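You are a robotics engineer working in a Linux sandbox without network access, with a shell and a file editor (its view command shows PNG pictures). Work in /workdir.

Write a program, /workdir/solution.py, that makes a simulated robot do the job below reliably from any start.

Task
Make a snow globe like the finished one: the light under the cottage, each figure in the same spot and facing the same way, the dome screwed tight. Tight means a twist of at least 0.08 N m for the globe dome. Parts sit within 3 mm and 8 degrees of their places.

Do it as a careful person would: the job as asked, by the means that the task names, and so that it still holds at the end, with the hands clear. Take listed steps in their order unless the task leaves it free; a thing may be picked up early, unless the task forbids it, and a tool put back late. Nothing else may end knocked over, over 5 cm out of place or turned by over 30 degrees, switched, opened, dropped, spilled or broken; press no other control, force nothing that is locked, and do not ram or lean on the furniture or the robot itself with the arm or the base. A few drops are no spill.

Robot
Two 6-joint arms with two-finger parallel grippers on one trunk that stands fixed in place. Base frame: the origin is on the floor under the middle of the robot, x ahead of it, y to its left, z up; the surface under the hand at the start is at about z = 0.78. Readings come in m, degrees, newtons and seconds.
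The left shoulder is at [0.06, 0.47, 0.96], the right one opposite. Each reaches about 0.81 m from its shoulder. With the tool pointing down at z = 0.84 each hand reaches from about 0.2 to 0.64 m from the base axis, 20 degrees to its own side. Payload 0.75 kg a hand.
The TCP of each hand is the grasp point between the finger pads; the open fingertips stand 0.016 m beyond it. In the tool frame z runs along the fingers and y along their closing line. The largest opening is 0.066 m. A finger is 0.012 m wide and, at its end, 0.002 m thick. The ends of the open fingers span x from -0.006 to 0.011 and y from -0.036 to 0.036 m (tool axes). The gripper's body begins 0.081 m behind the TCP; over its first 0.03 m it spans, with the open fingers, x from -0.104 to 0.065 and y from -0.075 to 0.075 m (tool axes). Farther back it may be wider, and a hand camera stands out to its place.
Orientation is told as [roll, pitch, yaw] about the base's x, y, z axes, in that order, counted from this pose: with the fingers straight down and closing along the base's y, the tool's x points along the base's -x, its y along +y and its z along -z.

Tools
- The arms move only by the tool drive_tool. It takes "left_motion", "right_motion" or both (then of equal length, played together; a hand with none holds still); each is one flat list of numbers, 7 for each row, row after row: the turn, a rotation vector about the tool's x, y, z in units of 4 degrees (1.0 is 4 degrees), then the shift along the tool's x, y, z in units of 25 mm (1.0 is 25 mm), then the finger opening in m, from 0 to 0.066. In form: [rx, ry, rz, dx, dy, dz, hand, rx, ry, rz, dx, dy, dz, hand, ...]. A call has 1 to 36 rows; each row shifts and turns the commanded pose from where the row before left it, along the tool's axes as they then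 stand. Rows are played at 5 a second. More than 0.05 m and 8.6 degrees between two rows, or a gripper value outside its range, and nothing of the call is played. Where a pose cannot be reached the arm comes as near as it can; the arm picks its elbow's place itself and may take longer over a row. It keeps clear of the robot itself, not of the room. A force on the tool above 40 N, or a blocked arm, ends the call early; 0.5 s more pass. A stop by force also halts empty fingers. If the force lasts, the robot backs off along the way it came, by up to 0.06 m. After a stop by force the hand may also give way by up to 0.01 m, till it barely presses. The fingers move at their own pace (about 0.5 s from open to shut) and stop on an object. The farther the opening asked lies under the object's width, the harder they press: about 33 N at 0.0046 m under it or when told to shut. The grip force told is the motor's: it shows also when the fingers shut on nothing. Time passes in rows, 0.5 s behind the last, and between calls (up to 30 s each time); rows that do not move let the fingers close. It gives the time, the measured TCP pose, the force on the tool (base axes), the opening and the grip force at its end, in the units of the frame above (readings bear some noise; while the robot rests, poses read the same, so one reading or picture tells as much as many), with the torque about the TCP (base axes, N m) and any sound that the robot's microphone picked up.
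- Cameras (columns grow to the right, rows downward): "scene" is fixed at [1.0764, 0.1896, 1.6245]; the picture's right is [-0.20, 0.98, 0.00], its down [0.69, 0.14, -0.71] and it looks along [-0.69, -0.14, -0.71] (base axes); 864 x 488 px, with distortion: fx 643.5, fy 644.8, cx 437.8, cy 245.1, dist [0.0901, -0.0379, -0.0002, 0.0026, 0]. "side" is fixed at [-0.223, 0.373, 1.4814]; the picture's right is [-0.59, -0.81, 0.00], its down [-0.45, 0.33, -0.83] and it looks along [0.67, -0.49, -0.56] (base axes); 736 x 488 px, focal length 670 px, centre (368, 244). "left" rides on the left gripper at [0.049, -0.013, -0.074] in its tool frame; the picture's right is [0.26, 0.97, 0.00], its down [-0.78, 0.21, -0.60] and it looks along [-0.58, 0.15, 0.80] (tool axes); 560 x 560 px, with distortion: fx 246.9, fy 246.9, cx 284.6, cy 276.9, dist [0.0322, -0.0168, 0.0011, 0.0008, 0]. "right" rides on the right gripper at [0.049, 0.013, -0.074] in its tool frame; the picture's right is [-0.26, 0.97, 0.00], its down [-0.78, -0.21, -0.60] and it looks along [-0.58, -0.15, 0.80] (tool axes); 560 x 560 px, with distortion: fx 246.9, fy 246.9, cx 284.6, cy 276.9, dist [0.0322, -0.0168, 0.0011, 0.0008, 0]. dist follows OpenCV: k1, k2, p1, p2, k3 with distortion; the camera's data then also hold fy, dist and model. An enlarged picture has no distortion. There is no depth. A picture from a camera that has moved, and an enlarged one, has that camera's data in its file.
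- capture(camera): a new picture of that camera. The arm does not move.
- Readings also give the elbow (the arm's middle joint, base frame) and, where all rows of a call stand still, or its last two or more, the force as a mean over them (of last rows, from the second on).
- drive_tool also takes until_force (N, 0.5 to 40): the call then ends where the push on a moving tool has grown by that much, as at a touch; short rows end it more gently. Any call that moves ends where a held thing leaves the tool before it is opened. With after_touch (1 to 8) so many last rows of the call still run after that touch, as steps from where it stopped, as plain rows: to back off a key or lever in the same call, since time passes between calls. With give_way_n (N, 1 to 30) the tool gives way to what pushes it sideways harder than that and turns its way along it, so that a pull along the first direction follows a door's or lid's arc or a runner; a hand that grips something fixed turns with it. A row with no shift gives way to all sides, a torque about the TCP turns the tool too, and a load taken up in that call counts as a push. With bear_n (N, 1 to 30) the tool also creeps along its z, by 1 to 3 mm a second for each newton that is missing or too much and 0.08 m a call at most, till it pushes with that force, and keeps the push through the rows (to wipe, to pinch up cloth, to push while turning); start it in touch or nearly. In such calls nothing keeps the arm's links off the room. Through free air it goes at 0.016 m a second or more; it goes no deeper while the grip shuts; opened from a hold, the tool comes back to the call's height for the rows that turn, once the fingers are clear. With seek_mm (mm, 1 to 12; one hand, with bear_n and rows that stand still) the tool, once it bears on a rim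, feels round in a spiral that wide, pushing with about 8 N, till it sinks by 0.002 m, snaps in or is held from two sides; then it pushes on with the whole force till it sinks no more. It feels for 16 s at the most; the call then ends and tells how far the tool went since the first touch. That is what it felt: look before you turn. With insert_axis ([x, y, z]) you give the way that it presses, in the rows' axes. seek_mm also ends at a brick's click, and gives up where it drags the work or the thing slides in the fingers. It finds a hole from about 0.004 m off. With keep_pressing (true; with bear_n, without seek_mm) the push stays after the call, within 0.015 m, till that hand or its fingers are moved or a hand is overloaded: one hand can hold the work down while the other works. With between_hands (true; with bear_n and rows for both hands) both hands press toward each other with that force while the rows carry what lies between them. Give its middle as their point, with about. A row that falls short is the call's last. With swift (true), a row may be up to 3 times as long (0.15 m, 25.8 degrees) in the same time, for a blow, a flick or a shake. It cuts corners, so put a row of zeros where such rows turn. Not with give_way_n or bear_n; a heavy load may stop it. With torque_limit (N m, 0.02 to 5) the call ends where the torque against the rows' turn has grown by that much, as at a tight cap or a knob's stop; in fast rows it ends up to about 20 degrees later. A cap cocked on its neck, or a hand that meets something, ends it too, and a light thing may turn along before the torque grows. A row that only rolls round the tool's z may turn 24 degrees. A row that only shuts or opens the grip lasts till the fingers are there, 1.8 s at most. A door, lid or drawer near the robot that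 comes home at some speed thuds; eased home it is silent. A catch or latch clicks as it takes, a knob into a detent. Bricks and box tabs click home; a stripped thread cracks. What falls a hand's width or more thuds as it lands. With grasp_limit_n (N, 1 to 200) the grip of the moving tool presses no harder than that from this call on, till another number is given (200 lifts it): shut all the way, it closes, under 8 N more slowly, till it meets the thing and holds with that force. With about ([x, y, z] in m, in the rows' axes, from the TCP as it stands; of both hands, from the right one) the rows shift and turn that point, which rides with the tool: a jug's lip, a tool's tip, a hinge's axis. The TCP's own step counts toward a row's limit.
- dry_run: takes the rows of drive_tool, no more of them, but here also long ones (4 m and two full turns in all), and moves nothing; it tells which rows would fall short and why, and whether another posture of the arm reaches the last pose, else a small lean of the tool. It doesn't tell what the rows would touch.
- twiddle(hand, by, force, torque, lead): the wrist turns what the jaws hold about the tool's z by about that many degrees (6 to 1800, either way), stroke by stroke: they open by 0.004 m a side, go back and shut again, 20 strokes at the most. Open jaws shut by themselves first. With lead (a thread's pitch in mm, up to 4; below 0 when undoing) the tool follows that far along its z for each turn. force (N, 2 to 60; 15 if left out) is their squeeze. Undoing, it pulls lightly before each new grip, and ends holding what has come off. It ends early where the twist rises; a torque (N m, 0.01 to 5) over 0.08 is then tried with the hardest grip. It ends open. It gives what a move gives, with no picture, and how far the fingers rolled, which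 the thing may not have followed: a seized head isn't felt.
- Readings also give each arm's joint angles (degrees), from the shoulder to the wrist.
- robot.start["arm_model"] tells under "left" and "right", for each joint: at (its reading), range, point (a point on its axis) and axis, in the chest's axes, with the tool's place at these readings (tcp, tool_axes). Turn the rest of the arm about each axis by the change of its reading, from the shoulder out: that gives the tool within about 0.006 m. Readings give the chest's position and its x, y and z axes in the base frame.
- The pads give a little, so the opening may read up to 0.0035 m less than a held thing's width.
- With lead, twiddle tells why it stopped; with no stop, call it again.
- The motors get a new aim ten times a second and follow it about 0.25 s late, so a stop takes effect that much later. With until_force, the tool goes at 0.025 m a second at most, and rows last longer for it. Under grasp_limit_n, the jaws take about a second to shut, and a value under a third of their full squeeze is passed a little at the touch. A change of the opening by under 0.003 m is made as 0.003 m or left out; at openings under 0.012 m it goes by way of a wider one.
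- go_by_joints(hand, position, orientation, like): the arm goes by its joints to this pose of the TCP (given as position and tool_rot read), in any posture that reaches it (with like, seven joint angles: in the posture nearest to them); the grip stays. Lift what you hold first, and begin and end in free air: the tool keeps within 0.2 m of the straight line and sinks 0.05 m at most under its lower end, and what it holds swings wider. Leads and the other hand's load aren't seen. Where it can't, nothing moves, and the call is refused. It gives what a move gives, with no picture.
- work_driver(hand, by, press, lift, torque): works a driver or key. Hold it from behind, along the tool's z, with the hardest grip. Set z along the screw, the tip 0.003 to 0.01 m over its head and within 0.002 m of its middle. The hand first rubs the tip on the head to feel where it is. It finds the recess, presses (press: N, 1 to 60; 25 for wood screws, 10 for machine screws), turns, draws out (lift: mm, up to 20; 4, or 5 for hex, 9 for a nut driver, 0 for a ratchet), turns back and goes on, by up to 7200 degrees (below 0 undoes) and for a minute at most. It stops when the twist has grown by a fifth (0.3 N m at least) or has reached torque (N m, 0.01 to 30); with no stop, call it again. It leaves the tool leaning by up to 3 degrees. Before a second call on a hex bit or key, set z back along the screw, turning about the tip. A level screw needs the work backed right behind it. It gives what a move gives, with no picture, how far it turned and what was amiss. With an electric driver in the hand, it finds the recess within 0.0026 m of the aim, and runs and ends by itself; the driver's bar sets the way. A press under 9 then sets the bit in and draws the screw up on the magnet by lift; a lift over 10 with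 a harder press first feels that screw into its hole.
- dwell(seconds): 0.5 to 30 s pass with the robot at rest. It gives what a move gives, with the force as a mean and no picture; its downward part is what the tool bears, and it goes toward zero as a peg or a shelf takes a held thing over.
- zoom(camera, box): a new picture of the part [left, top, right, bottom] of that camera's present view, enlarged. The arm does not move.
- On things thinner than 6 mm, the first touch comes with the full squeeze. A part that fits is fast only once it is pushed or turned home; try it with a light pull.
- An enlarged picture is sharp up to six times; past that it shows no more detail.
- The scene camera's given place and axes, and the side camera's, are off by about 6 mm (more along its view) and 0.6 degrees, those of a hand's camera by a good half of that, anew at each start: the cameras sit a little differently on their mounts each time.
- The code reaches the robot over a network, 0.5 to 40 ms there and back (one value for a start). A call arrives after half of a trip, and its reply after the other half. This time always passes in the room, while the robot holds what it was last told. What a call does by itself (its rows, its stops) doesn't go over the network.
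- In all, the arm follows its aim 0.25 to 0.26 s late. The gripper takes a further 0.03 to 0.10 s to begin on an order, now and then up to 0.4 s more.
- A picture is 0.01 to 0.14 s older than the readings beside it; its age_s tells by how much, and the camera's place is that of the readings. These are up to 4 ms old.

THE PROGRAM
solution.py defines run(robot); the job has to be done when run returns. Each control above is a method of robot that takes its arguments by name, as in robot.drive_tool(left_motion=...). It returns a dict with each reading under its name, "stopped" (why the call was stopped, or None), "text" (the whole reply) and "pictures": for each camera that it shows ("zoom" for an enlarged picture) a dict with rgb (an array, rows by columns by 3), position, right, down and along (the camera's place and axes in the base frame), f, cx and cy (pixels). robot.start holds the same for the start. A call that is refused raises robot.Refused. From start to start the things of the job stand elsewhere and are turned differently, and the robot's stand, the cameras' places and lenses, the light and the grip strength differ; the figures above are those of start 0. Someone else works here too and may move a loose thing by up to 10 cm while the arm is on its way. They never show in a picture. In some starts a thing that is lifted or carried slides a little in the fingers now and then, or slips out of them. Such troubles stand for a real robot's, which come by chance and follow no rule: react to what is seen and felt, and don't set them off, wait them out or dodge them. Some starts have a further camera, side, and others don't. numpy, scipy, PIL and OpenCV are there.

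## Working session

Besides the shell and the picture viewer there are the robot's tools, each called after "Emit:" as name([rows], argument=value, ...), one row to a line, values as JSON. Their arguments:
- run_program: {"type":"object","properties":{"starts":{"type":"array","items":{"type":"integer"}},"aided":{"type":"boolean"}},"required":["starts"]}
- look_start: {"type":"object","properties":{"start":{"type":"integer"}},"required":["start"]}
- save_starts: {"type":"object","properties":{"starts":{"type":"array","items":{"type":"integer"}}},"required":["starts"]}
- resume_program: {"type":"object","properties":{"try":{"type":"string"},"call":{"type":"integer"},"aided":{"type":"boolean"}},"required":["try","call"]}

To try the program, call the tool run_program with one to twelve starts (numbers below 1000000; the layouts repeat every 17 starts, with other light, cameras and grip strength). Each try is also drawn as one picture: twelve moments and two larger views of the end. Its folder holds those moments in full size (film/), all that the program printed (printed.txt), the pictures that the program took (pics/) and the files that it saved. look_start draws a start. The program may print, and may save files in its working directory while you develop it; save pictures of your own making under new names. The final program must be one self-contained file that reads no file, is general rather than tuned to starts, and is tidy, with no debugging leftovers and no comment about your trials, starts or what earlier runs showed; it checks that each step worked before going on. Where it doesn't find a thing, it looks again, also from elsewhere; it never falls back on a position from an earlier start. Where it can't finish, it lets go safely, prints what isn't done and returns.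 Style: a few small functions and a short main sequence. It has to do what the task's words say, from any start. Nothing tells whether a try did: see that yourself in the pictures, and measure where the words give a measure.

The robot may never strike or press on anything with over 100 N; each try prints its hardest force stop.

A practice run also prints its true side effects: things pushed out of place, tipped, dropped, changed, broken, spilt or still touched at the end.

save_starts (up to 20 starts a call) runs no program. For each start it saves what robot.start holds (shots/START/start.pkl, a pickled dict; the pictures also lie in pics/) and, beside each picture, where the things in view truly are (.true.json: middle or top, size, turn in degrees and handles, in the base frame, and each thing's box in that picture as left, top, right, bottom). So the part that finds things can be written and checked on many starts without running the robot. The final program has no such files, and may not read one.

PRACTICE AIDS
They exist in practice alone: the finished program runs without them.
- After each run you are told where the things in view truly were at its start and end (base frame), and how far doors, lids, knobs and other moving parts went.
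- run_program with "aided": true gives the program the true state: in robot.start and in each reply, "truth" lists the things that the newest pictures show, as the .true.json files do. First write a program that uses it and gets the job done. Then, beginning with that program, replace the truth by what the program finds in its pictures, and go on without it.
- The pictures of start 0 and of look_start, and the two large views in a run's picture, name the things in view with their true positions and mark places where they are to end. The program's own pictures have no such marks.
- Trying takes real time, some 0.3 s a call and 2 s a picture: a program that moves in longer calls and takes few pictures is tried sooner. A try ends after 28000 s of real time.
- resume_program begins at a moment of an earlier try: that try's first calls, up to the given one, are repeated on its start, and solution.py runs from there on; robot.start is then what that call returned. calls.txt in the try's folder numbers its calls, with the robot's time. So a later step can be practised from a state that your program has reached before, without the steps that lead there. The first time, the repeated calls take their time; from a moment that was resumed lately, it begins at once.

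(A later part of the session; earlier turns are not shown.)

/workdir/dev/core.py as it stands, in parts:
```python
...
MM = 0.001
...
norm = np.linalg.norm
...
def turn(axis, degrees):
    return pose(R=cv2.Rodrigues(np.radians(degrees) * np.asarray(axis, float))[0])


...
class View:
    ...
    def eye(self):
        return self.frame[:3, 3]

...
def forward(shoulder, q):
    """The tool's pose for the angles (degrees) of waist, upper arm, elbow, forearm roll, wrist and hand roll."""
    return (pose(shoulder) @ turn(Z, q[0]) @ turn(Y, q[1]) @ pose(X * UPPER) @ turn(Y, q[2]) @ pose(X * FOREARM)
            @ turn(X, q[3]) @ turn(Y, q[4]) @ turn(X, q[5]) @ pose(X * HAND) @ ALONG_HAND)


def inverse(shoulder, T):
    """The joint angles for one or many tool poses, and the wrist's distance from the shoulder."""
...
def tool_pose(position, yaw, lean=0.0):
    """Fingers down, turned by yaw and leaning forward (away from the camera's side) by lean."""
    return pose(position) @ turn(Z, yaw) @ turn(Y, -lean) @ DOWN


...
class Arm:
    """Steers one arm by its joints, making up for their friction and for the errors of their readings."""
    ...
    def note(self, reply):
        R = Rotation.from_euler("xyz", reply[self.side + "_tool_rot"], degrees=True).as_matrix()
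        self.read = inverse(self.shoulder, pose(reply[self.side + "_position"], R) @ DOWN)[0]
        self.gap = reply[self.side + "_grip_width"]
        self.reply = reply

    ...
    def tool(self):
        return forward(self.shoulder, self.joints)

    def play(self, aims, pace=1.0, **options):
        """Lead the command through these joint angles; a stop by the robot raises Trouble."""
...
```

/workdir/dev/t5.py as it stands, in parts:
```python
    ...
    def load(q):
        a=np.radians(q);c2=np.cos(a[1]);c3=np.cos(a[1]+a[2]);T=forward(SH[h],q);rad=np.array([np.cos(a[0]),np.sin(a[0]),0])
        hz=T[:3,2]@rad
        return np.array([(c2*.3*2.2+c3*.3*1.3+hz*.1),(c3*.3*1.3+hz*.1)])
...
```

View /workdir/dev/m1.png

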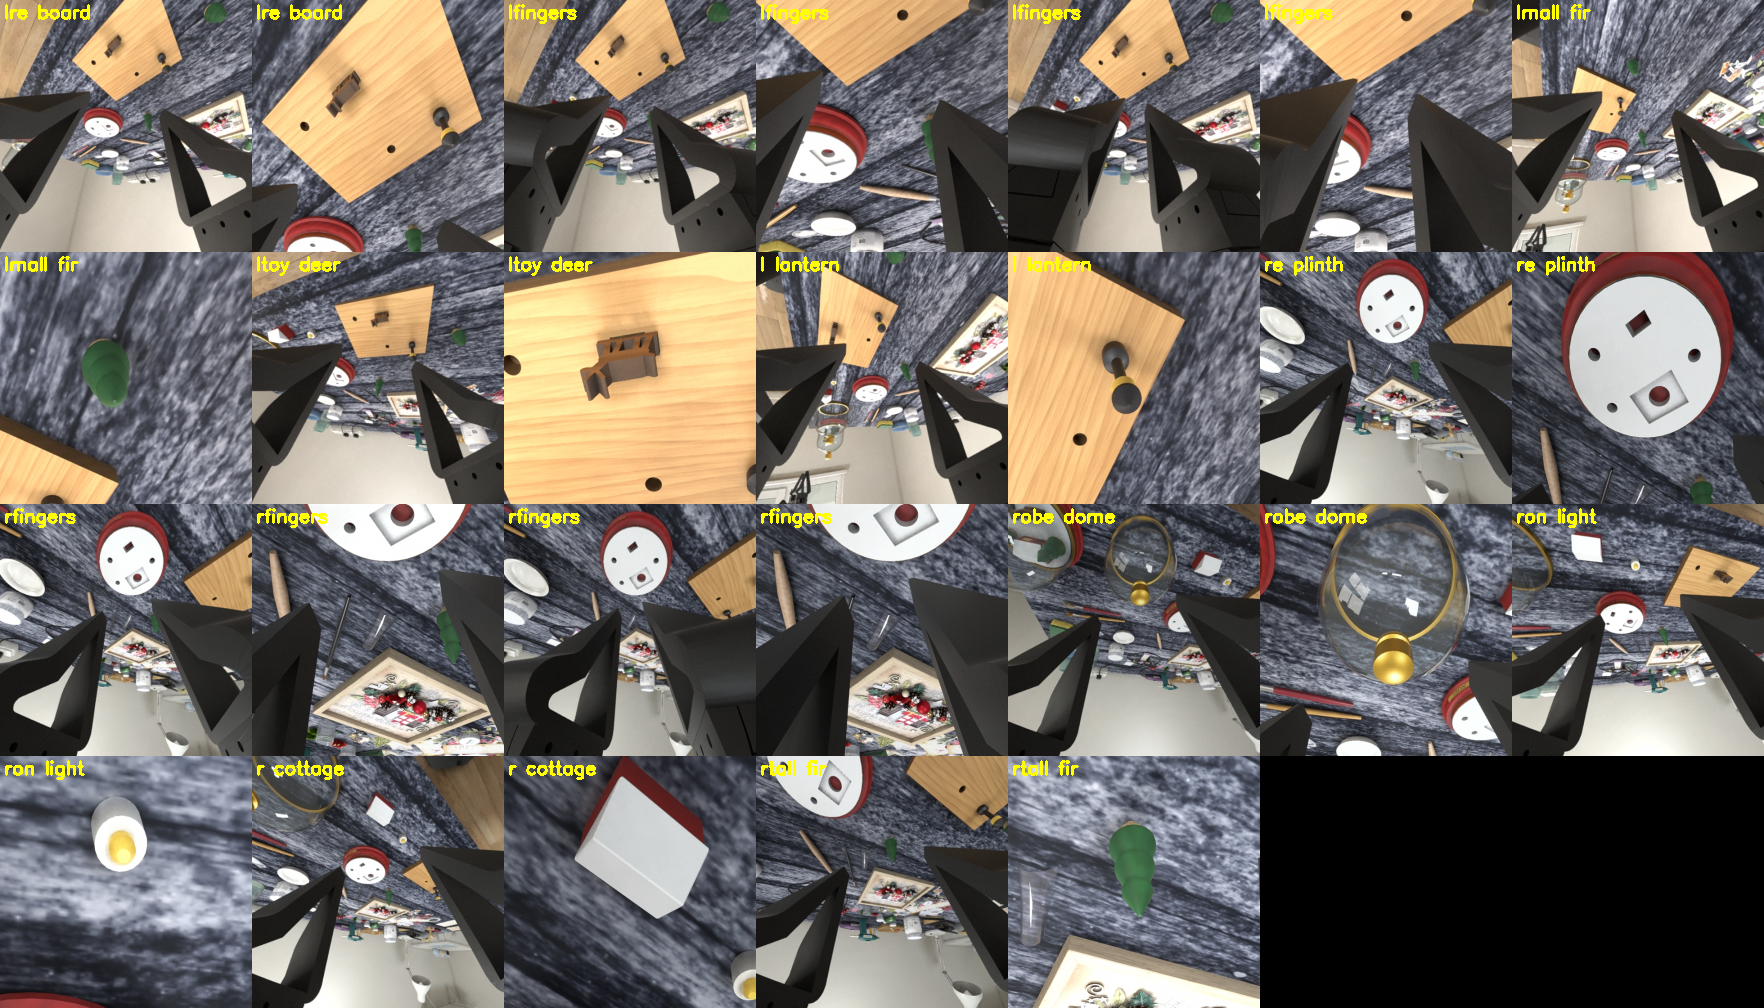

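View /workdir/dev/m2.png

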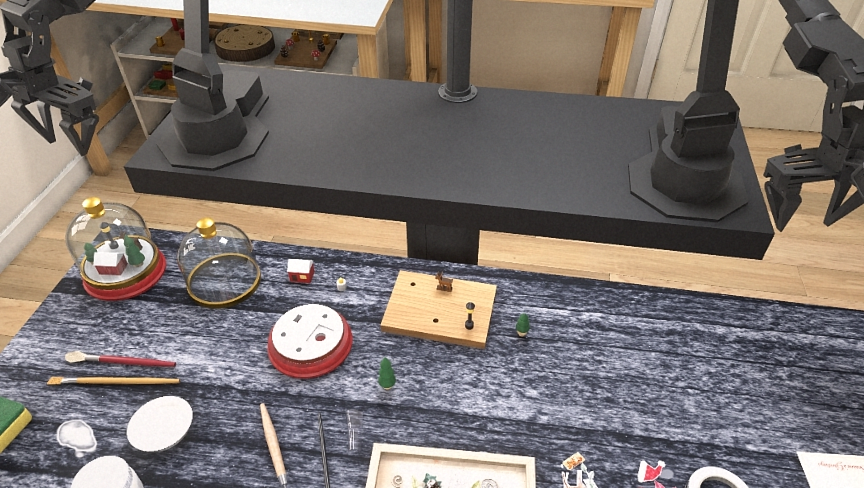

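```bash
cd /workdir; cp solution.py dev/collect.py; cat > solution.py <<'E'
import sys,os,pickle
sys.path.insert(0,'/workdir/dev')
from core import *
def run(robot):
    a=Arm(robot,'right');log=[]
    def rec(tag): log.append((tag,a.reply['time'],a.aim.copy(),a.read.copy(),np.array(a.reply['right_joint angles'])[[0,1,3,4,5,6]]))
    def wait(s,tag): a.note(robot.dwell(seconds=s));rec(tag)
    q=inverse(a.shoulder,tool_pose([.42,-.12,.95],44,15))[0]
    a.play([q]);rec('big')
    for k in range(4): wait(.5,'w')
    wait(5,'w5')
    sg=np.array([1,1,-1,1,1,1.])
    for d,n in((.25,8),(-.25,16),(-.08,6),(.25,16),(.08,6)):
        for k in range(n):
            a.play([a.aim+d*sg]);rec(d)
            if k%4==3 or k==n-1: wait(.5,'w');wait(2,'w2')
    for d in(-5,5,-3,3):
        for pace in (1,.25):
            a.play([a.aim+d*sg],pace);rec((d,pace));wait(.5,'w');wait(.5,'w');wait(2,'w2')
    pickle.dump(log,open('out.pkl','wb'))
E
```

```text
(no output)
```

Emit:
run_program(starts=[102])

```text
start 102: the program ran to its end; ended at 146 s after 118 calls; force stops 0; side effects: none; picture: runs/010_start102/film.png
truly, at the start (base frame, m): globe plinth middle [0.499, -0.135, 0.798], turned -16.0 degrees; button light middle [0.373, -0.119, 0.792], turned -84.0 degrees; toy cottage middle [0.357, -0.195, 0.8], turned 93.0 degrees; tall fir middle [0.558, 0.003, 0.818], turned -49.0 degrees; small fir middle [0.426, 0.194, 0.807], turned 72.0 degrees; toy deer middle [0.362, 0.058, 0.81], turned -93.0 degrees; toy lantern middle [0.434, 0.11, 0.819], turned -93.0 degrees; globe dome middle [0.391, -0.323, 0.85], turned 7.0 degrees; figure board middle [0.397, 0.056, 0.788], turned -93.0 degrees; clear wrapper middle [0.637, -0.028, 0.785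], its own corners [[0.603, -0.024, 0.78], [0.611, -0.049, 0.78], [0.67, -0.025, 0.78], [0.665, -0.011, 0.781]], 72% lying open; fox card middle [0.629, 0.277, 0.781], turned -48.0 degrees; frosted paper sprig middle [0.654, 0.301, 0.78], turned 45.0 degrees; fine paintbrush middle [0.7, -0.05, 0.783], turned 23.0 degrees; paper deer cutout middle [0.677, 0.282, 0.781], turned 23.0 degrees; finished snow globe middle [0.399, -0.497, 0.863], turned -85.0 degrees
truly, at the end (base frame, m): globe plinth middle [0.499, -0.135, 0.798], turned -16.0 degrees; button light middle [0.373, -0.119, 0.792], turned -84.0 degrees; toy cottage middle [0.357, -0.195, 0.8], turned 93.0 degrees; tall fir middle [0.558, 0.003, 0.818], turned -49.0 degrees; small fir middle [0.426, 0.194, 0.807], turned 72.0 degrees; toy deer middle [0.362, 0.058, 0.81], turned -93.0 degrees; toy lantern middle [0.434, 0.11, 0.819], turned -93.0 degrees; globe dome middle [0.391, -0.323, 0.85], turned 7.0 degrees; figure board middle [0.397, 0.056, 0.788], turned -93.0 degrees; clear wrapper middle [0.637, -0.028, 0.785], its own corners [[0.603, -0.024, 0.78], [0.611, -0.049, 0.78], [0.67, -0.025, 0.78], [0.665, -0.011, 0.781]], 72% lying open; paste spatula middle [0.726, -0.106, 0.787], turned -147.0 degrees; fine paintbrush middle [0.7, -0.05, 0.783], turned 23.0 degrees; small sorting dish middle [0.675, -0.29, 0.793], turned -90.0 degrees; soft dusting brush middle [0.574, -0.41, 0.785], turned -87.0 degrees; flat paintbrush middle [0.609, -0.4, 0.785], turned -82.0 degrees; fox card middle [0.629, 0.277, 0.781], turned -48.0 degrees
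```

```bash
cd /workdir; python3 -c "
import pickle,numpy as np
np.set_printoptions(precision=2,suppress=True,linewidth=170,floatmode='fixed')
L=pickle.load(open('runs/010_start102/out.pkl','rb'))
q0=L[0][2];print(q0,L[0][4],L[0][3]-L[0][4])
f=lambda v:' '.join('%5.2f'%x for x in v)
for t,tm,aim,rd,j in L: print('%-9s'%str(t).replace(' ',''),'%5.2f'%(aim-q0)[0],'|',f(rd-q0),'|',f(aim-rd))
"
```

```text
[ 44.23 -58.36  73.25  -0.07  60.10   0.25] [44.20 19.70 83.90  0.00 60.80  0.50] [ -0.02 -78.75 -11.35   0.05   0.10   0.03]
big        0.00 | -0.05 -0.70 -0.70  0.12  0.80  0.28 |  0.05  0.70  0.70 -0.12 -0.80 -0.28
w          0.00 | -0.10 -0.70 -0.39  0.05  0.39  0.17 |  0.10  0.70  0.39 -0.05 -0.39 -0.17
w          0.00 | -0.11 -0.71 -0.30  0.05  0.30  0.15 |  0.11  0.71  0.30 -0.05 -0.30 -0.15
w          0.00 | -0.13 -0.63 -0.37  0.06  0.40  0.13 |  0.13  0.63  0.37 -0.06 -0.40 -0.13
w          0.00 | -0.14 -0.63 -0.31  0.06  0.34  0.12 |  0.14  0.63  0.31 -0.06 -0.34 -0.12
w5         0.00 | -0.18 -0.52 -0.22  0.08  0.35  0.08 |  0.18  0.52  0.22 -0.08 -0.35 -0.08
0.25       0.25 | -0.06 -0.05 -0.25  0.25  0.50  0.21 |  0.31  0.30  0.00  0.00 -0.25  0.04
0.25       0.50 |  0.25 -0.09 -0.15  0.38  0.44  0.44 |  0.25  0.59 -0.35  0.12  0.06  0.06
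0.25       0.75 |  0.50  0.09 -0.26  0.74  0.46  0.60 |  0.25  0.66 -0.49  0.01  0.29  0.15
0.25       1.00 |  0.89  0.33 -0.42  0.64  0.67  1.04 |  0.11  0.67 -0.58  0.36  0.33 -0.04
w          1.00 |  0.93  0.47 -0.68  1.17  0.98  0.92 |  0.07  0.53 -0.32 -0.17  0.02  0.08
w2         1.00 |  0.91  0.54 -0.83  1.18  1.06  0.90 |  0.09  0.46 -0.17 -0.18 -0.06  0.10
0.25       1.25 |  1.05  0.66 -0.89  1.26  1.20  1.00 |  0.20  0.59 -0.36 -0.01  0.05  0.25
0.25       1.50 |  1.44  0.91 -1.03  1.28  1.38  1.37 |  0.06  0.59 -0.47  0.22  0.12  0.13
0.25       1.75 |  1.60  1.20 -1.39  1.64  1.72  1.56 |  0.15  0.55 -0.36  0.11  0.03  0.19
0.25       2.00 |  1.81  1.32 -1.61  1.91  1.90  1.74 |  0.19  0.68 -0.39  0.09  0.10  0.26
w          2.00 |  1.77  1.33 -1.63  2.03  1.91  1.65 |  0.23  0.67 -0.37 -0.03  0.09  0.35
w2         2.00 |  1.80  1.38 -1.69  2.02  1.93  1.68 |  0.20  0.62 -0.31 -0.02  0.07  0.32
-0.25      1.75 |  1.74  1.39 -1.72  1.92  1.94  1.67 |  0.01  0.36 -0.03 -0.17 -0.19  0.08
-0.25      1.50 |  1.50  1.44 -1.78  1.87  1.97  1.46 | -0.00  0.06  0.28 -0.37 -0.47  0.04
-0.25      1.25 |  1.35  1.39 -1.63  1.57  1.69  1.45 | -0.10 -0.14  0.38 -0.32 -0.44 -0.20
-0.25      1.00 |  1.01  1.40 -1.68  1.34  1.64  1.13 | -0.01 -0.40  0.68 -0.34 -0.64 -0.13
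w          1.00 |  1.01  1.39 -1.63  1.34  1.60  1.12 | -0.01 -0.39  0.63 -0.34 -0.60 -0.12
w2         1.00 |  0.99  1.44 -1.67  1.35  1.68  1.10 |  0.01 -0.44  0.67 -0.35 -0.68 -0.10
-0.25      0.75 |  0.91  1.43 -1.25  0.62  1.00  1.17 | -0.16 -0.68  0.50  0.13 -0.25 -0.42
-0.25      0.50 |  0.64  1.44 -1.18  0.61  0.92  0.81 | -0.14 -0.94  0.68 -0.11 -0.42 -0.31
-0.25      0.25 |  0.39  1.41 -0.79  0.56  0.47  0.20 | -0.14 -1.16  0.54 -0.31 -0.22  0.05
-0.25      0.00 |  0.10  1.34 -0.55  0.41  0.30 -0.01 | -0.10 -1.34  0.55 -0.41 -0.30  0.01
w          0.00 |  0.09  1.37 -0.58  0.41  0.41 -0.02 | -0.09 -1.37  0.58 -0.41 -0.41  0.02
w2         0.00 |  0.10  1.33 -0.51  0.41  0.37 -0.01 | -0.10 -1.33  0.51 -0.41 -0.37  0.01
-0.25     -0.25 | -0.13  1.28 -0.18 -0.05 -0.10 -0.20 | -0.12 -1.53  0.43 -0.20 -0.15 -0.05
-0.25     -0.50 | -0.36  1.24  0.04 -0.42 -0.18 -0.33 | -0.14 -1.74  0.46 -0.08 -0.32 -0.17
-0.25     -0.75 | -0.63  0.81  0.49 -0.49 -0.50 -0.46 | -0.12 -1.56  0.26 -0.26 -0.25 -0.29
-0.25     -1.00 | -0.93  0.61  0.54 -0.51 -0.57 -0.74 | -0.07 -1.61  0.46 -0.49 -0.43 -0.26
w         -1.00 | -0.94  0.54  0.62 -1.03 -0.58 -0.68 | -0.06 -1.54  0.38  0.03 -0.42 -0.32
w2        -1.00 | -0.92  0.48  0.68 -1.04 -0.58 -0.66 | -0.08 -1.48  0.32  0.04 -0.42 -0.34
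-0.25     -1.25 | -1.16  0.45  0.73 -1.02 -0.81 -1.47 | -0.09 -1.70  0.52 -0.23 -0.44  0.22
-0.25     -1.50 | -1.44  0.12  0.97 -0.96 -1.13 -1.67 | -0.06 -1.62  0.53 -0.54 -0.37  0.17
-0.25     -1.75 | -1.64 -0.02  1.08 -1.33 -1.21 -1.77 | -0.11 -1.73  0.67 -0.42 -0.54  0.02
-0.25     -2.00 | -1.83 -0.26  1.47 -1.73 -1.58 -1.73 | -0.17 -1.74  0.53 -0.27 -0.42 -0.27
w         -2.00 | -1.85 -0.28  1.51 -1.73 -1.60 -1.75 | -0.15 -1.72  0.49 -0.27 -0.40 -0.25
w2        -2.00 | -1.87 -0.35  1.57 -1.72 -1.59 -1.77 | -0.13 -1.65  0.43 -0.28 -0.41 -0.23
-0.08     -2.08 | -1.95 -0.37  1.60 -1.70 -1.61 -1.86 | -0.13 -1.71  0.48 -0.38 -0.47 -0.22
-0.08     -2.16 | -2.07 -0.42  1.68 -1.77 -1.84 -1.93 | -0.09 -1.74  0.48 -0.39 -0.32 -0.23
-0.08     -2.24 | -2.14 -0.51  1.76 -2.12 -1.95 -2.10 | -0.10 -1.73  0.48 -0.12 -0.29 -0.14
-0.08     -2.32 | -2.15 -0.52  1.78 -2.12 -1.95 -2.11 | -0.17 -1.80  0.54 -0.20 -0.37 -0.21
w         -2.32 | -2.16 -0.62  1.90 -2.11 -2.09 -2.11 | -0.16 -1.70  0.42 -0.21 -0.23 -0.21
w2        -2.32 | -2.14 -0.69  1.88 -2.15 -1.98 -1.98 | -0.18 -1.63  0.44 -0.17 -0.34 -0.34
-0.08     -2.40 | -2.19 -0.72  1.90 -2.13 -1.98 -2.04 | -0.21 -1.68  0.50 -0.27 -0.42 -0.36
-0.08     -2.48 | -2.29 -0.71  1.90 -2.13 -1.99 -2.04 | -0.19 -1.77  0.58 -0.35 -0.49 -0.44
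w         -2.48 | -2.32 -0.72  1.90 -2.12 -1.98 -2.07 | -0.16 -1.76  0.58 -0.36 -0.50 -0.41
w2        -2.48 | -2.36 -0.89  2.27 -2.06 -2.50 -2.61 | -0.12 -1.59  0.21 -0.42  0.02  0.13
0.25      -2.23 | -2.35 -0.89  2.24 -2.02 -2.58 -2.71 |  0.12 -1.34 -0.01 -0.21  0.35  0.48
0.25      -1.98 | -2.07 -0.88  2.23 -1.96 -2.43 -1.90 |  0.09 -1.10 -0.25 -0.02  0.45 -0.08
0.25      -1.73 | -1.68 -0.95  2.24 -1.90 -1.86 -1.49 | -0.05 -0.78 -0.51  0.17  0.13 -0.24
0.25      -1.48 | -1.43 -0.97  2.11 -1.65 -1.69 -1.28 | -0.05 -0.51 -0.63  0.17  0.21 -0.20
w         -1.48 | -1.41 -0.93  1.96 -1.62 -1.59 -1.38 | -0.07 -0.55 -0.48  0.14  0.11 -0.10
w2        -1.48 | -1.40 -1.03  1.96 -1.62 -1.68 -1.37 | -0.08 -0.45 -0.48  0.14  0.20 -0.11
0.25      -1.23 | -1.22 -1.00  1.83 -0.95 -1.45 -1.26 | -0.01 -0.23 -0.60 -0.28  0.22  0.03
0.25      -0.98 | -1.04 -0.98  1.76 -0.86 -1.40 -1.22 |  0.06  0.00 -0.78 -0.12  0.42  0.24
0.25      -0.73 | -0.64 -0.97  1.54 -0.87 -1.18 -0.84 | -0.09  0.24 -0.81  0.14  0.45  0.11
0.25      -0.48 | -0.49 -1.00  1.53 -0.49 -0.83 -0.41 |  0.01  0.52 -1.05  0.01  0.35 -0.07
w         -0.48 | -0.47 -0.97  1.41 -0.49 -0.75 -0.39 | -0.01  0.49 -0.93  0.01  0.27 -0.09
w2        -0.48 | -0.43 -0.94  1.30 -0.50 -0.76 -0.35 | -0.05  0.46 -0.82  0.02  0.28 -0.13
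0.25      -0.23 | -0.22 -0.97  1.07 -0.08 -0.51 -0.08 | -0.01  0.74 -0.84 -0.15  0.28 -0.15
0.25       0.02 |  0.05 -0.82  1.02 -0.16 -0.31  0.23 | -0.03  0.84 -1.04  0.18  0.33 -0.21
0.25       0.27 |  0.17 -0.65  0.83  0.27 -0.18  0.13 |  0.10  0.92 -1.10  0.00  0.45  0.14
0.25       0.52 |  0.52 -0.39  0.40  0.28  0.29  0.46 | -0.00  0.91 -0.92  0.24  0.23  0.06
w          0.52 |  0.53 -0.42  0.42  0.28  0.19  0.48 | -0.01  0.94 -0.94  0.24  0.33  0.04
w2         0.52 |  0.55 -0.28  0.13  0.27  0.35  0.50 | -0.03  0.80 -0.65  0.25  0.17  0.02
0.25       0.77 |  0.55  0.01 -0.03  1.11  0.60  0.38 |  0.22  0.76 -0.74 -0.34  0.17  0.39
0.25       1.02 |  0.93  0.26 -0.28  1.12  0.79  0.74 |  0.09  0.76 -0.74 -0.10  0.23  0.28
0.25       1.27 |  1.33  0.57 -0.35  1.01  0.76  1.18 | -0.06  0.70 -0.92  0.26  0.51  0.09
0.25       1.52 |  1.56  0.81 -0.66  1.35  0.90  1.44 | -0.04  0.71 -0.86  0.17  0.62  0.08
w          1.52 |  1.57  0.90 -0.82  1.47  1.16  1.40 | -0.05  0.62 -0.70  0.05  0.36  0.12
w2         1.52 |  1.60  0.89 -0.88  1.46  1.14  1.43 | -0.08  0.63 -0.64  0.06  0.38  0.09
0.08       1.60 |  1.73  1.14 -1.05  1.43  1.25  1.57 | -0.13  0.46 -0.55  0.17  0.35  0.03
0.08       1.68 |  1.73  1.29 -1.27  1.44  1.53  1.58 | -0.05  0.39 -0.41  0.24  0.15  0.10
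0.08       1.76 |  1.73  1.23 -1.21  1.84  1.51  1.58 |  0.03  0.53 -0.55 -0.08  0.25  0.18
0.08       1.84 |  1.74  1.24 -1.25  1.84  1.53  1.59 |  0.10  0.60 -0.59  0.00  0.31  0.25
w          1.84 |  1.74  1.27 -1.32  1.84  1.57  1.60 |  0.10  0.57 -0.52  0.00  0.27  0.24
w2         1.84 |  1.76  1.34 -1.37  1.83  1.55  1.62 |  0.08  0.50 -0.47  0.01  0.29  0.22
0.08       1.92 |  1.77  1.38 -1.41  1.84  1.75  1.63 |  0.15  0.54 -0.51  0.08  0.17  0.29
0.08       2.00 |  1.82  1.41 -1.47  1.82  1.78  1.69 |  0.18  0.59 -0.53  0.18  0.22  0.31
w          2.00 |  1.84  1.46 -1.57  1.82  1.83  1.71 |  0.16  0.54 -0.43  0.18  0.17  0.29
w2         2.00 |  1.84  1.55 -1.79  1.84  1.96  1.61 |  0.16  0.45 -0.21  0.16  0.04  0.39
(-5,1)    -3.00 | -2.93 -1.21  2.31 -2.45 -2.37 -2.95 | -0.07 -1.79  0.69 -0.55 -0.63 -0.05
w         -3.00 | -3.01 -1.59  2.91 -2.78 -3.02 -3.10 |  0.01 -1.41  0.09 -0.22  0.02  0.10
w         -3.00 | -3.01 -1.61  2.95 -2.78 -3.04 -3.10 |  0.01 -1.39  0.05 -0.22  0.04  0.10
w2        -3.00 | -3.00 -1.69  3.05 -2.82 -3.06 -2.97 | -0.00 -1.31 -0.05 -0.18  0.06 -0.03
(-5,0.25) -8.00 | -8.11 -6.64  7.72 -7.09 -7.67 -8.59 |  0.11 -1.36  0.28 -0.91 -0.33  0.59
w         -8.00 | -8.13 -6.66  7.76 -7.08 -7.68 -8.62 |  0.13 -1.34  0.24 -0.92 -0.32  0.62
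w         -8.00 | -8.15 -6.69  7.81 -7.08 -7.70 -8.63 |  0.15 -1.31  0.19 -0.92 -0.30  0.63
w2        -8.00 | -8.13 -6.79  7.93 -7.09 -7.72 -8.61 |  0.13 -1.21  0.07 -0.91 -0.28  0.61
(5,1)     -3.00 | -3.36 -4.01  4.22 -2.84 -3.66 -3.72 |  0.36  1.01 -1.22 -0.16  0.66  0.72
w         -3.00 | -3.25 -3.92  4.06 -2.76 -3.59 -3.66 |  0.25  0.92 -1.06 -0.24  0.59  0.66
w         -3.00 | -3.21 -3.69  3.67 -2.85 -3.19 -3.12 |  0.21  0.69 -0.67 -0.15  0.19  0.12
w2        -3.00 | -3.18 -3.59  3.44 -2.86 -3.06 -3.09 |  0.18  0.59 -0.44 -0.14  0.06  0.09
(5,0.25)   2.00 |  1.79  1.61 -1.84  1.92  2.14  1.73 |  0.21  0.39 -0.16  0.08 -0.14  0.27
w          2.00 |  1.81  1.64 -1.94  2.03  2.21  1.70 |  0.19  0.36 -0.06 -0.03 -0.21  0.30
w          2.00 |  1.82  1.67 -2.03  2.03  2.27  1.71 |  0.18  0.33  0.03 -0.03 -0.27  0.29
w2         2.00 |  1.83  1.68 -2.07  2.02  2.20  1.73 |  0.17  0.32  0.07 -0.02 -0.20  0.27
(-3,1)    -1.00 | -0.87  0.80  0.09 -0.47 -0.20 -0.90 | -0.13 -1.80  0.91 -0.53 -0.80 -0.10
w         -1.00 | -0.96  0.72  0.14 -0.42 -0.17 -1.11 | -0.04 -1.72  0.86 -0.58 -0.83  0.11
w         -1.00 | -0.97  0.68  0.21 -0.41 -0.20 -1.12 | -0.03 -1.68  0.79 -0.59 -0.80  0.12
w2        -1.00 | -0.97  0.59  0.32 -0.41 -0.22 -1.12 | -0.03 -1.59  0.68 -0.59 -0.78  0.12
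(-3,0.25) -4.00 | -3.90 -2.18  3.11 -3.71 -3.28 -3.80 | -0.10 -1.82  0.89 -0.29 -0.72 -0.20
w         -4.00 | -3.98 -2.36  3.26 -3.64 -3.34 -4.02 | -0.02 -1.64  0.74 -0.36 -0.66  0.02
w         -4.00 | -3.99 -2.38  3.26 -3.63 -3.33 -4.03 | -0.01 -1.62  0.74 -0.37 -0.67  0.03
w2        -4.00 | -4.02 -2.46  3.37 -3.62 -3.36 -4.05 |  0.02 -1.54  0.63 -0.38 -0.64  0.05
(3,1)     -1.00 | -1.09 -2.14  2.11 -1.02 -1.29 -1.29 |  0.09  1.14 -1.11  0.02  0.29  0.29
w         -1.00 | -1.04 -2.11  2.04 -0.80 -1.25 -1.36 |  0.04  1.11 -1.04 -0.20  0.25  0.36
w         -1.00 | -1.04 -2.14  2.06 -0.80 -1.34 -1.34 |  0.04  1.14 -1.06 -0.20  0.34  0.34
w2        -1.00 | -1.01 -2.02  1.88 -0.81 -1.28 -1.31 |  0.01  1.02 -0.88 -0.19  0.28  0.31
(3,0.25)   2.00 |  1.85  1.46 -1.78  1.86  2.22  2.01 |  0.15  0.54 -0.22  0.14 -0.22 -0.01
w          2.00 |  1.86  1.48 -1.83  1.85  2.26  2.03 |  0.14  0.52 -0.17  0.15 -0.26 -0.03
w          2.00 |  1.87  1.51 -1.92  1.85  2.31  2.04 |  0.13  0.49 -0.08  0.15 -0.31 -0.04
w2         2.00 |  1.91  1.56 -1.99  1.83  2.24  2.08 |  0.09  0.44 -0.01  0.17 -0.24 -0.08
```

```bash
cd /workdir/dev; cat > t7.py <<'E'
from core import *
import pickle
L=pickle.load(open('../runs/010_start102/out.pkl','rb'))
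S=np.array([.0601,-.4699,.9599])
q0=L[0][2]
f=lambda v:' '.join('%5.2f'%x for x in v)
off=np.mean([l[3]-l[4] for l in L],0);print(off)
P0=None
for i,(t,tm,aim,rd,j) in enumerate(L):
    T=forward(S,rd);p=(T[:3,3]-forward(S,aim)[:3,3])@turn(Z,rd[0])[:3,:3]*1e3
    if 18<i<70 or i>92: print('%-6s'%str(t).replace(' ',''),'|',f(aim-j-off),'|',f(j+off-rd),'|',f(p))
print(np.std([l[3]-l[4] for l in L],0))
E
python3 t7.py
```

```text
[ 9.60033623e-03 -7.88143486e+01 -1.12357499e+01 -2.15587883e-03
 -7.24844080e-03  5.81183173e-02]
-0.25  |  0.02  0.06  0.19 -0.37 -0.39  0.09 | -0.02 -0.00  0.09 -0.01 -0.08 -0.06 | -0.22  1.18  1.83
-0.25  | -0.13 -0.19  0.44 -0.32 -0.54 -0.16 |  0.03  0.06 -0.06  0.00  0.11 -0.05 |  0.29  1.89  0.71
-0.25  |  0.02 -0.44  0.69 -0.27 -0.69 -0.21 | -0.03  0.04 -0.01 -0.07  0.05  0.08 |  0.95  1.18 -0.01
w      |  0.02 -0.44  0.69 -0.27 -0.59 -0.21 | -0.02  0.05 -0.06 -0.08 -0.01  0.09 |  0.87  1.11 -0.21
w2     |  0.02 -0.44  0.59 -0.27 -0.59 -0.21 | -0.00 -0.00  0.08 -0.08 -0.09  0.11 |  0.73  0.97 -0.51
-0.25  | -0.13 -0.69  0.44  0.08 -0.24 -0.36 | -0.03  0.01  0.06  0.04 -0.01 -0.06 |  1.35  1.04 -3.23
-0.25  | -0.08 -0.94  0.69 -0.17 -0.39 -0.31 | -0.05 -0.00 -0.01  0.05 -0.03 -0.00 |  1.56  1.53 -4.65
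-0.25  | -0.13 -1.19  0.54 -0.32 -0.24  0.04 | -0.00  0.03 -0.00  0.01  0.02  0.01 |  1.50  2.16 -7.17
-0.25  | -0.08 -1.34  0.59 -0.37 -0.39 -0.11 | -0.02 -0.00 -0.04 -0.04  0.09  0.11 |  1.25  2.14 -8.80
w      | -0.08 -1.34  0.59 -0.37 -0.39 -0.11 | -0.01 -0.03 -0.01 -0.05 -0.02  0.12 |  1.04  2.06 -8.90
w2     | -0.08 -1.34  0.49 -0.37 -0.29 -0.01 | -0.02  0.01  0.02 -0.04 -0.08  0.01 |  0.82  2.13 -9.00
-0.25  | -0.13 -1.49  0.44 -0.22 -0.14 -0.16 |  0.01 -0.04 -0.01  0.01 -0.00  0.10 |  1.17  1.69 -11.03
-0.25  | -0.18 -1.74  0.39 -0.07 -0.29 -0.31 |  0.04  0.01  0.07 -0.02 -0.03  0.13 |  0.68  1.50 -12.76
-0.25  | -0.13 -1.59  0.34 -0.22 -0.34 -0.26 |  0.01  0.03 -0.07 -0.05  0.09 -0.04 |  0.05  1.87 -12.29
-0.25  | -0.08 -1.64  0.49 -0.47 -0.39 -0.21 |  0.02  0.03 -0.03 -0.02 -0.04 -0.05 |  0.37  2.04 -11.82
w      | -0.08 -1.54  0.29  0.03 -0.39 -0.31 |  0.02 -0.00  0.09 -0.00 -0.03 -0.02 |  0.06  0.40 -11.62
w2     | -0.08 -1.44  0.29  0.03 -0.39 -0.31 |  0.01 -0.04  0.03  0.00 -0.03 -0.03 | -0.22  0.54 -11.42
-0.25  | -0.03 -1.69  0.44 -0.22 -0.44  0.24 | -0.05 -0.01  0.08 -0.01  0.00 -0.02 |  0.66  1.43 -12.16
-0.25  | -0.08 -1.64  0.59 -0.57 -0.39  0.19 |  0.02  0.02 -0.06  0.02  0.02 -0.03 |  0.99  2.16 -11.39
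-0.25  | -0.13 -1.69  0.64 -0.42 -0.54  0.04 |  0.03 -0.04  0.03 -0.01  0.00 -0.03 |  1.09  2.16 -11.63
-0.25  | -0.18 -1.74  0.49 -0.27 -0.39 -0.21 |  0.02 -0.00  0.04 -0.00 -0.03 -0.06 |  0.85  2.21 -12.47
w      | -0.18 -1.74  0.49 -0.27 -0.39 -0.21 |  0.04  0.02 -0.00 -0.01 -0.01 -0.04 |  0.71  2.07 -12.47
w2     | -0.18 -1.64  0.39 -0.27 -0.39 -0.21 |  0.06 -0.01  0.04 -0.01 -0.02 -0.02 |  0.44  1.91 -12.27
-0.08  | -0.16 -1.72  0.47 -0.35 -0.37 -0.19 |  0.03  0.01  0.01 -0.03 -0.10 -0.04 |  0.43  2.27 -12.57
-0.08  | -0.04 -1.70  0.55 -0.43 -0.35 -0.07 | -0.04 -0.04 -0.07  0.04  0.03 -0.16 |  0.96  1.88 -12.68
-0.08  | -0.12 -1.68  0.53 -0.11 -0.33 -0.15 |  0.03 -0.05 -0.05 -0.01  0.04  0.01 |  1.08  1.18 -12.48
-0.08  | -0.20 -1.76  0.61 -0.19 -0.31 -0.23 |  0.04 -0.03 -0.07 -0.02 -0.05  0.02 |  1.13  2.03 -12.78
w      | -0.20 -1.76  0.51 -0.19 -0.31 -0.23 |  0.04  0.06 -0.09 -0.02  0.08  0.02 |  0.99  2.02 -12.58
w2     | -0.20 -1.66  0.51 -0.19 -0.31 -0.23 |  0.02  0.04 -0.07  0.01 -0.03 -0.11 |  0.77  2.08 -11.88
-0.08  | -0.18 -1.74  0.59 -0.27 -0.39 -0.31 | -0.02  0.06 -0.09 -0.00 -0.03 -0.05 |  0.77  2.58 -12.08
-0.08  | -0.16 -1.82  0.67 -0.35 -0.57 -0.39 | -0.03  0.05 -0.09 -0.00  0.08 -0.06 |  0.92  2.66 -12.48
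w      | -0.16 -1.72  0.57 -0.35 -0.57 -0.39 | -0.00 -0.04  0.01 -0.01  0.07 -0.02 |  0.86  2.44 -12.38
w2     | -0.16 -1.62  0.27 -0.45 -0.07  0.11 |  0.04  0.04 -0.06  0.02  0.09  0.01 |  0.87  2.30 -12.58
0.25   |  0.09 -1.37  0.02 -0.20  0.38  0.46 |  0.04  0.03 -0.03 -0.01 -0.03  0.02 |  0.93 -0.43 -11.44
0.25   |  0.14 -1.02 -0.23 -0.05  0.43  0.01 | -0.05 -0.07 -0.02  0.03  0.02 -0.10 |  0.16 -0.67 -10.60
0.25   | -0.01 -0.77 -0.48  0.10  0.08 -0.24 | -0.04 -0.01 -0.03  0.06  0.05 -0.01 | -2.11 -0.05 -9.76
0.25   | -0.06 -0.52 -0.53  0.05  0.13 -0.09 |  0.01  0.01 -0.10  0.12  0.08 -0.11 | -2.36 -0.04 -8.02
w      | -0.06 -0.52 -0.53  0.05  0.13 -0.09 | -0.01 -0.03  0.05  0.09 -0.02 -0.02 | -2.01  0.18 -7.62
w2     | -0.06 -0.52 -0.43  0.05  0.13 -0.09 | -0.01  0.07 -0.05  0.08  0.07 -0.02 | -1.66  0.27 -6.62
0.25   | -0.01 -0.27 -0.58 -0.30  0.18  0.06 |  0.01  0.04 -0.01  0.02  0.04 -0.03 | -2.12  0.89 -5.38
0.25   |  0.04 -0.02 -0.83 -0.05  0.43  0.21 |  0.02  0.02  0.05 -0.07 -0.01  0.03 | -2.29 -0.11 -4.25
0.25   | -0.01  0.23 -0.88  0.10  0.48  0.26 | -0.07  0.01  0.07  0.03 -0.03 -0.15 | -2.28  0.38 -2.31
0.25   |  0.04  0.48 -1.03  0.05  0.33 -0.19 | -0.03  0.04 -0.02 -0.05  0.02  0.12 | -3.71 -0.10 -1.38
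w      | -0.06  0.48 -0.93  0.05  0.33 -0.19 |  0.05  0.01 -0.00 -0.04 -0.06  0.10 | -3.43  0.05 -1.08
w2     | -0.06  0.48 -0.83  0.05  0.33 -0.19 |  0.02 -0.01  0.01 -0.03 -0.05  0.06 | -2.87  0.35 -0.58
0.25   | -0.01  0.73 -0.88 -0.10  0.18 -0.14 |  0.00  0.01  0.04 -0.05  0.10 -0.02 | -2.95  0.53  1.65
0.25   |  0.04  0.78 -1.03  0.15  0.23 -0.09 | -0.07  0.06 -0.01  0.03  0.10 -0.12 | -3.70 -0.28  1.37
0.25   |  0.09  0.93 -1.08  0.00  0.38  0.06 |  0.01 -0.01 -0.02 -0.00  0.07  0.08 | -3.52 -0.89  1.90
0.25   |  0.04  0.88 -0.93  0.25  0.23  0.01 | -0.04  0.04  0.01 -0.01  0.00  0.04 | -3.41 -0.71  2.72
w      | -0.06  0.88 -0.83  0.25  0.23  0.01 |  0.05  0.06 -0.11 -0.01  0.10  0.03 | -3.20 -0.63  2.92
w2     | -0.06  0.88 -0.73  0.25  0.23  0.01 |  0.03 -0.08  0.08 -0.00 -0.06  0.01 | -2.35 -0.49  3.32
w2     |  0.12 -1.24  0.09 -0.97 -0.29  0.59 |  0.01  0.03 -0.02  0.05  0.01  0.01 | -0.40  1.31 -10.60
(5,1)  |  0.32  0.96 -1.21 -0.17  0.61  0.69 |  0.05  0.05 -0.01  0.00  0.06  0.02 | -3.57 -2.60  1.95
w      |  0.22  0.86 -1.01 -0.17  0.51  0.59 |  0.04  0.06 -0.05 -0.08  0.08  0.07 | -3.09 -1.43  2.05
w      |  0.22  0.66 -0.61 -0.17  0.11  0.09 | -0.00  0.03 -0.06  0.01  0.08  0.03 | -2.53 -1.39  2.05
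w2     |  0.22  0.66 -0.41 -0.17  0.11  0.09 | -0.04 -0.07 -0.03  0.02 -0.04 -0.00 | -1.91 -1.13  2.45
(5,0.25) |  0.22  0.36 -0.11  0.03 -0.19  0.29 | -0.01  0.03 -0.05  0.04  0.05 -0.02 | -1.10 -2.08  2.35
w      |  0.22  0.36 -0.01  0.03 -0.19  0.29 | -0.02  0.00 -0.05 -0.06 -0.02  0.01 | -0.88 -1.59  2.65
w      |  0.22  0.36 -0.01  0.03 -0.19  0.29 | -0.03 -0.03  0.04 -0.06 -0.08 -0.00 | -0.66 -1.52  2.85
w2     |  0.12  0.26  0.09  0.03 -0.29  0.29 |  0.05  0.06 -0.02 -0.05  0.09 -0.02 | -0.24 -1.39  3.05
(-3,1) | -0.08 -1.74  0.89 -0.57 -0.89 -0.01 | -0.05 -0.06  0.02  0.04  0.09 -0.10 |  1.27  2.70 -11.12
w      | -0.08 -1.74  0.79 -0.57 -0.79  0.09 |  0.05  0.02  0.07 -0.02 -0.04  0.02 |  0.93  2.06 -10.72
w      | -0.08 -1.64  0.79 -0.57 -0.79  0.09 |  0.06 -0.04  0.00 -0.02 -0.01  0.03 |  0.72  1.98 -10.72
w2     |  0.02 -1.54  0.69 -0.57 -0.79  0.09 | -0.04 -0.05 -0.01 -0.02  0.02  0.03 |  0.30  1.97 -10.62
(-3,0.25) | -0.08 -1.84  0.89 -0.37 -0.69 -0.21 | -0.02  0.02 -0.00  0.08 -0.03  0.01 |  1.76  1.65 -11.25
w      | -0.08 -1.64  0.79 -0.37 -0.59 -0.01 |  0.07  0.00 -0.05  0.00 -0.06  0.02 |  1.30  1.11 -10.45
w      | -0.08 -1.64  0.69 -0.27 -0.59 -0.01 |  0.08  0.02  0.05 -0.10 -0.07  0.04 |  1.24  1.04 -10.35
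w2     |  0.02 -1.54  0.59 -0.27 -0.59 -0.01 |  0.00  0.00  0.04 -0.11 -0.05  0.06 |  0.83  0.86 -10.25
(3,1)  |  0.12  1.16 -1.11 -0.07  0.31  0.29 | -0.02 -0.01  0.00  0.09 -0.02 -0.01 | -4.14 -0.86  3.58
w      |  0.02  1.16 -1.11 -0.17  0.31  0.29 |  0.03 -0.04  0.07 -0.03 -0.06  0.06 | -3.96  0.21  3.68
w      |  0.02  1.06 -1.01 -0.17  0.31  0.29 |  0.02  0.08 -0.05 -0.03  0.03  0.05 | -3.75  0.28  3.88
w2     |  0.02  1.06 -0.91 -0.17  0.31  0.29 | -0.01 -0.03  0.03 -0.02 -0.03  0.02 | -3.13  0.52  3.88
(3,0.25) |  0.12  0.56 -0.21  0.13 -0.29 -0.01 |  0.04 -0.02 -0.01  0.01  0.07 -0.00 | -1.66 -1.79  3.25
w      |  0.12  0.56 -0.11  0.13 -0.29 -0.01 |  0.02 -0.04 -0.06  0.01  0.04 -0.02 | -1.51 -1.65  3.35
w      |  0.12  0.56 -0.11  0.13 -0.29 -0.01 |  0.01 -0.07  0.03  0.02 -0.02 -0.03 | -1.30 -1.58  3.55
w2     |  0.12  0.46 -0.01  0.13 -0.29 -0.01 | -0.02 -0.02  0.00  0.03  0.05 -0.07 | -0.73 -1.31  3.65
[0.03527343 0.03987509 0.05383898 0.04668688 0.05788948 0.06012336]
```

```bash
cd /workdir; cat > solution.py <<'E'
import sys,os,pickle
sys.path.insert(0,'/workdir/dev')
from core import *
np.set_printoptions(precision=2,suppress=True,linewidth=170,floatmode='fixed')
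def run(robot):
    a=Arm(robot,'right');f=open('log.txt','w');rng=np.random.default_rng(0)
    S=a.shoulder
    def jac(q):
        T=forward(S,q);return np.array([(forward(S,q+.01*e)[:3,3]-T[:3,3])/.01 for e in np.eye(6)]).T
    base=np.array([.42,-.12,.93])
    q=inverse(S,tool_pose(base,60,15))[0]
    a.play([q]);a.play([q]*2)
    R=turn(Z,q[0])[:3,:3]
    for strat in (1,2,3,4):
        edge=np.array([[-.1,-1.6,-.7],[.1,.55,.45]])
        E=[]
        for trial in range(6):
            goal=base+np.r_[rng.uniform(-3,3,2),rng.uniform(-3,3)]*MM
            errs=[]
            for it in range(7):
                e=goal-a.tool[:3,3];J=jac(a.read)[:,:3];d=np.linalg.solve(J,e)
                if strat in(1,4):
                    way=(d>0).astype(int);act=abs(d)*norm(J,axis=0)>.15*MM
                    aim=a.aim.copy();aim[:3]=np.where(act,a.read[:3]+d+edge[way,range(3)],aim[:3])
                    before=a.read[:3].copy()
                    if strat==1: a.play([aim]*2)
                    else:
                        back=aim.copy();back[:3]=before+d+edge.mean(0)
                        a.play([aim]*4+[back])
                    short=(before+d-a.read[:3])
                    edge[way,range(3)]+=.5*short*act
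                elif strat==2:
                    aim=a.aim.copy();aim[:3]+=d;a.play([aim]*2)
                else:
                    aim=a.aim.copy();aim[:3]+=d*.9
                    amp=np.array([.2,1.3,.9,0,0,0])
                    a.play([aim+amp*s for s in (1,1,-.85,-.85,.7,.7,-.5,-.5,0,0)])
                errs.append((goal-a.tool[:3,3])@R/MM)
            E.append(errs)
            print(strat,' | '.join('%4.1f %4.1f %4.1f'%tuple(e) for e in errs),file=f)
        print('  rms',np.sqrt((np.array(E)**2).mean(0)).T.round(1).tolist(),edge.ravel(),file=f,flush=True)
E
```

```text
(no output)
```

Emit:
run_program(starts=[102], aided=true)

```text
start 102: the program ran to its end; ended at 254 s after 170 calls; force stops 0; side effects: none; picture: runs/011_start102/film.png
truly, at the start (base frame, m): globe plinth middle [0.499, -0.135, 0.798], turned -16.0 degrees; button light middle [0.373, -0.119, 0.792], turned -84.0 degrees; toy cottage middle [0.357, -0.195, 0.8], turned 93.0 degrees; tall fir middle [0.558, 0.003, 0.818], turned -49.0 degrees; small fir middle [0.426, 0.194, 0.807], turned 72.0 degrees; toy deer middle [0.362, 0.058, 0.81], turned -93.0 degrees; toy lantern middle [0.434, 0.11, 0.819], turned -93.0 degrees; globe dome middle [0.391, -0.323, 0.85], turned 7.0 degrees; figure board middle [0.397, 0.056, 0.788], turned -93.0 degrees; clear wrapper middle [0.637, -0.028, 0.785], its own corners [[0.603, -0.024, 0.78], [0.611, -0.049, 0.78], [0.67, -0.025, 0.78], [0.665, -0.011, 0.781]], 72% lying open; fox card middle [0.629, 0.277, 0.781], turned -48.0 degrees; frosted paper sprig middle [0.654, 0.301, 0.78], turned 45.0 degrees; fine paintbrush middle [0.7, -0.05, 0.783], turned 23.0 degrees; paper deer cutout middle [0.677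, 0.282, 0.781], turned 23.0 degrees; finished snow globe middle [0.399, -0.497, 0.863], turned -85.0 degrees
truly, at the end (base frame, m): globe plinth middle [0.499, -0.135, 0.798], turned -16.0 degrees; button light middle [0.373, -0.119, 0.792], turned -84.0 degrees; toy cottage middle [0.357, -0.195, 0.8], turned 93.0 degrees; tall fir middle [0.558, 0.003, 0.818], turned -49.0 degrees; small fir middle [0.426, 0.194, 0.807], turned 72.0 degrees; toy deer middle [0.362, 0.058, 0.81], turned -93.0 degrees; toy lantern middle [0.434, 0.11, 0.819], turned -93.0 degrees; globe dome middle [0.391, -0.323, 0.85], turned 7.0 degrees; figure board middle [0.397, 0.056, 0.788], turned -93.0 degrees; clear wrapper middle [0.637, -0.028, 0.785], its own corners [[0.603, -0.024, 0.78], [0.611, -0.049, 0.78], [0.67, -0.025, 0.78], [0.665, -0.011, 0.781]], 72% lying open; paste spatula middle [0.726, -0.106, 0.787], turned -147.0 degrees; fine paintbrush middle [0.7, -0.05, 0.783], turned 23.0 degrees; small sorting dish middle [0.675, -0.29, 0.793], turned -90.0 degrees; soft dusting brush middle [0.574, -0.41, 0.785], turned -87.0 degrees; flat paintbrush middle [0.609, -0.4, 0.785], turned -82.0 degrees; finished snow globe middle [0.399, -0.497, 0.863], turned -85.0 degrees
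```

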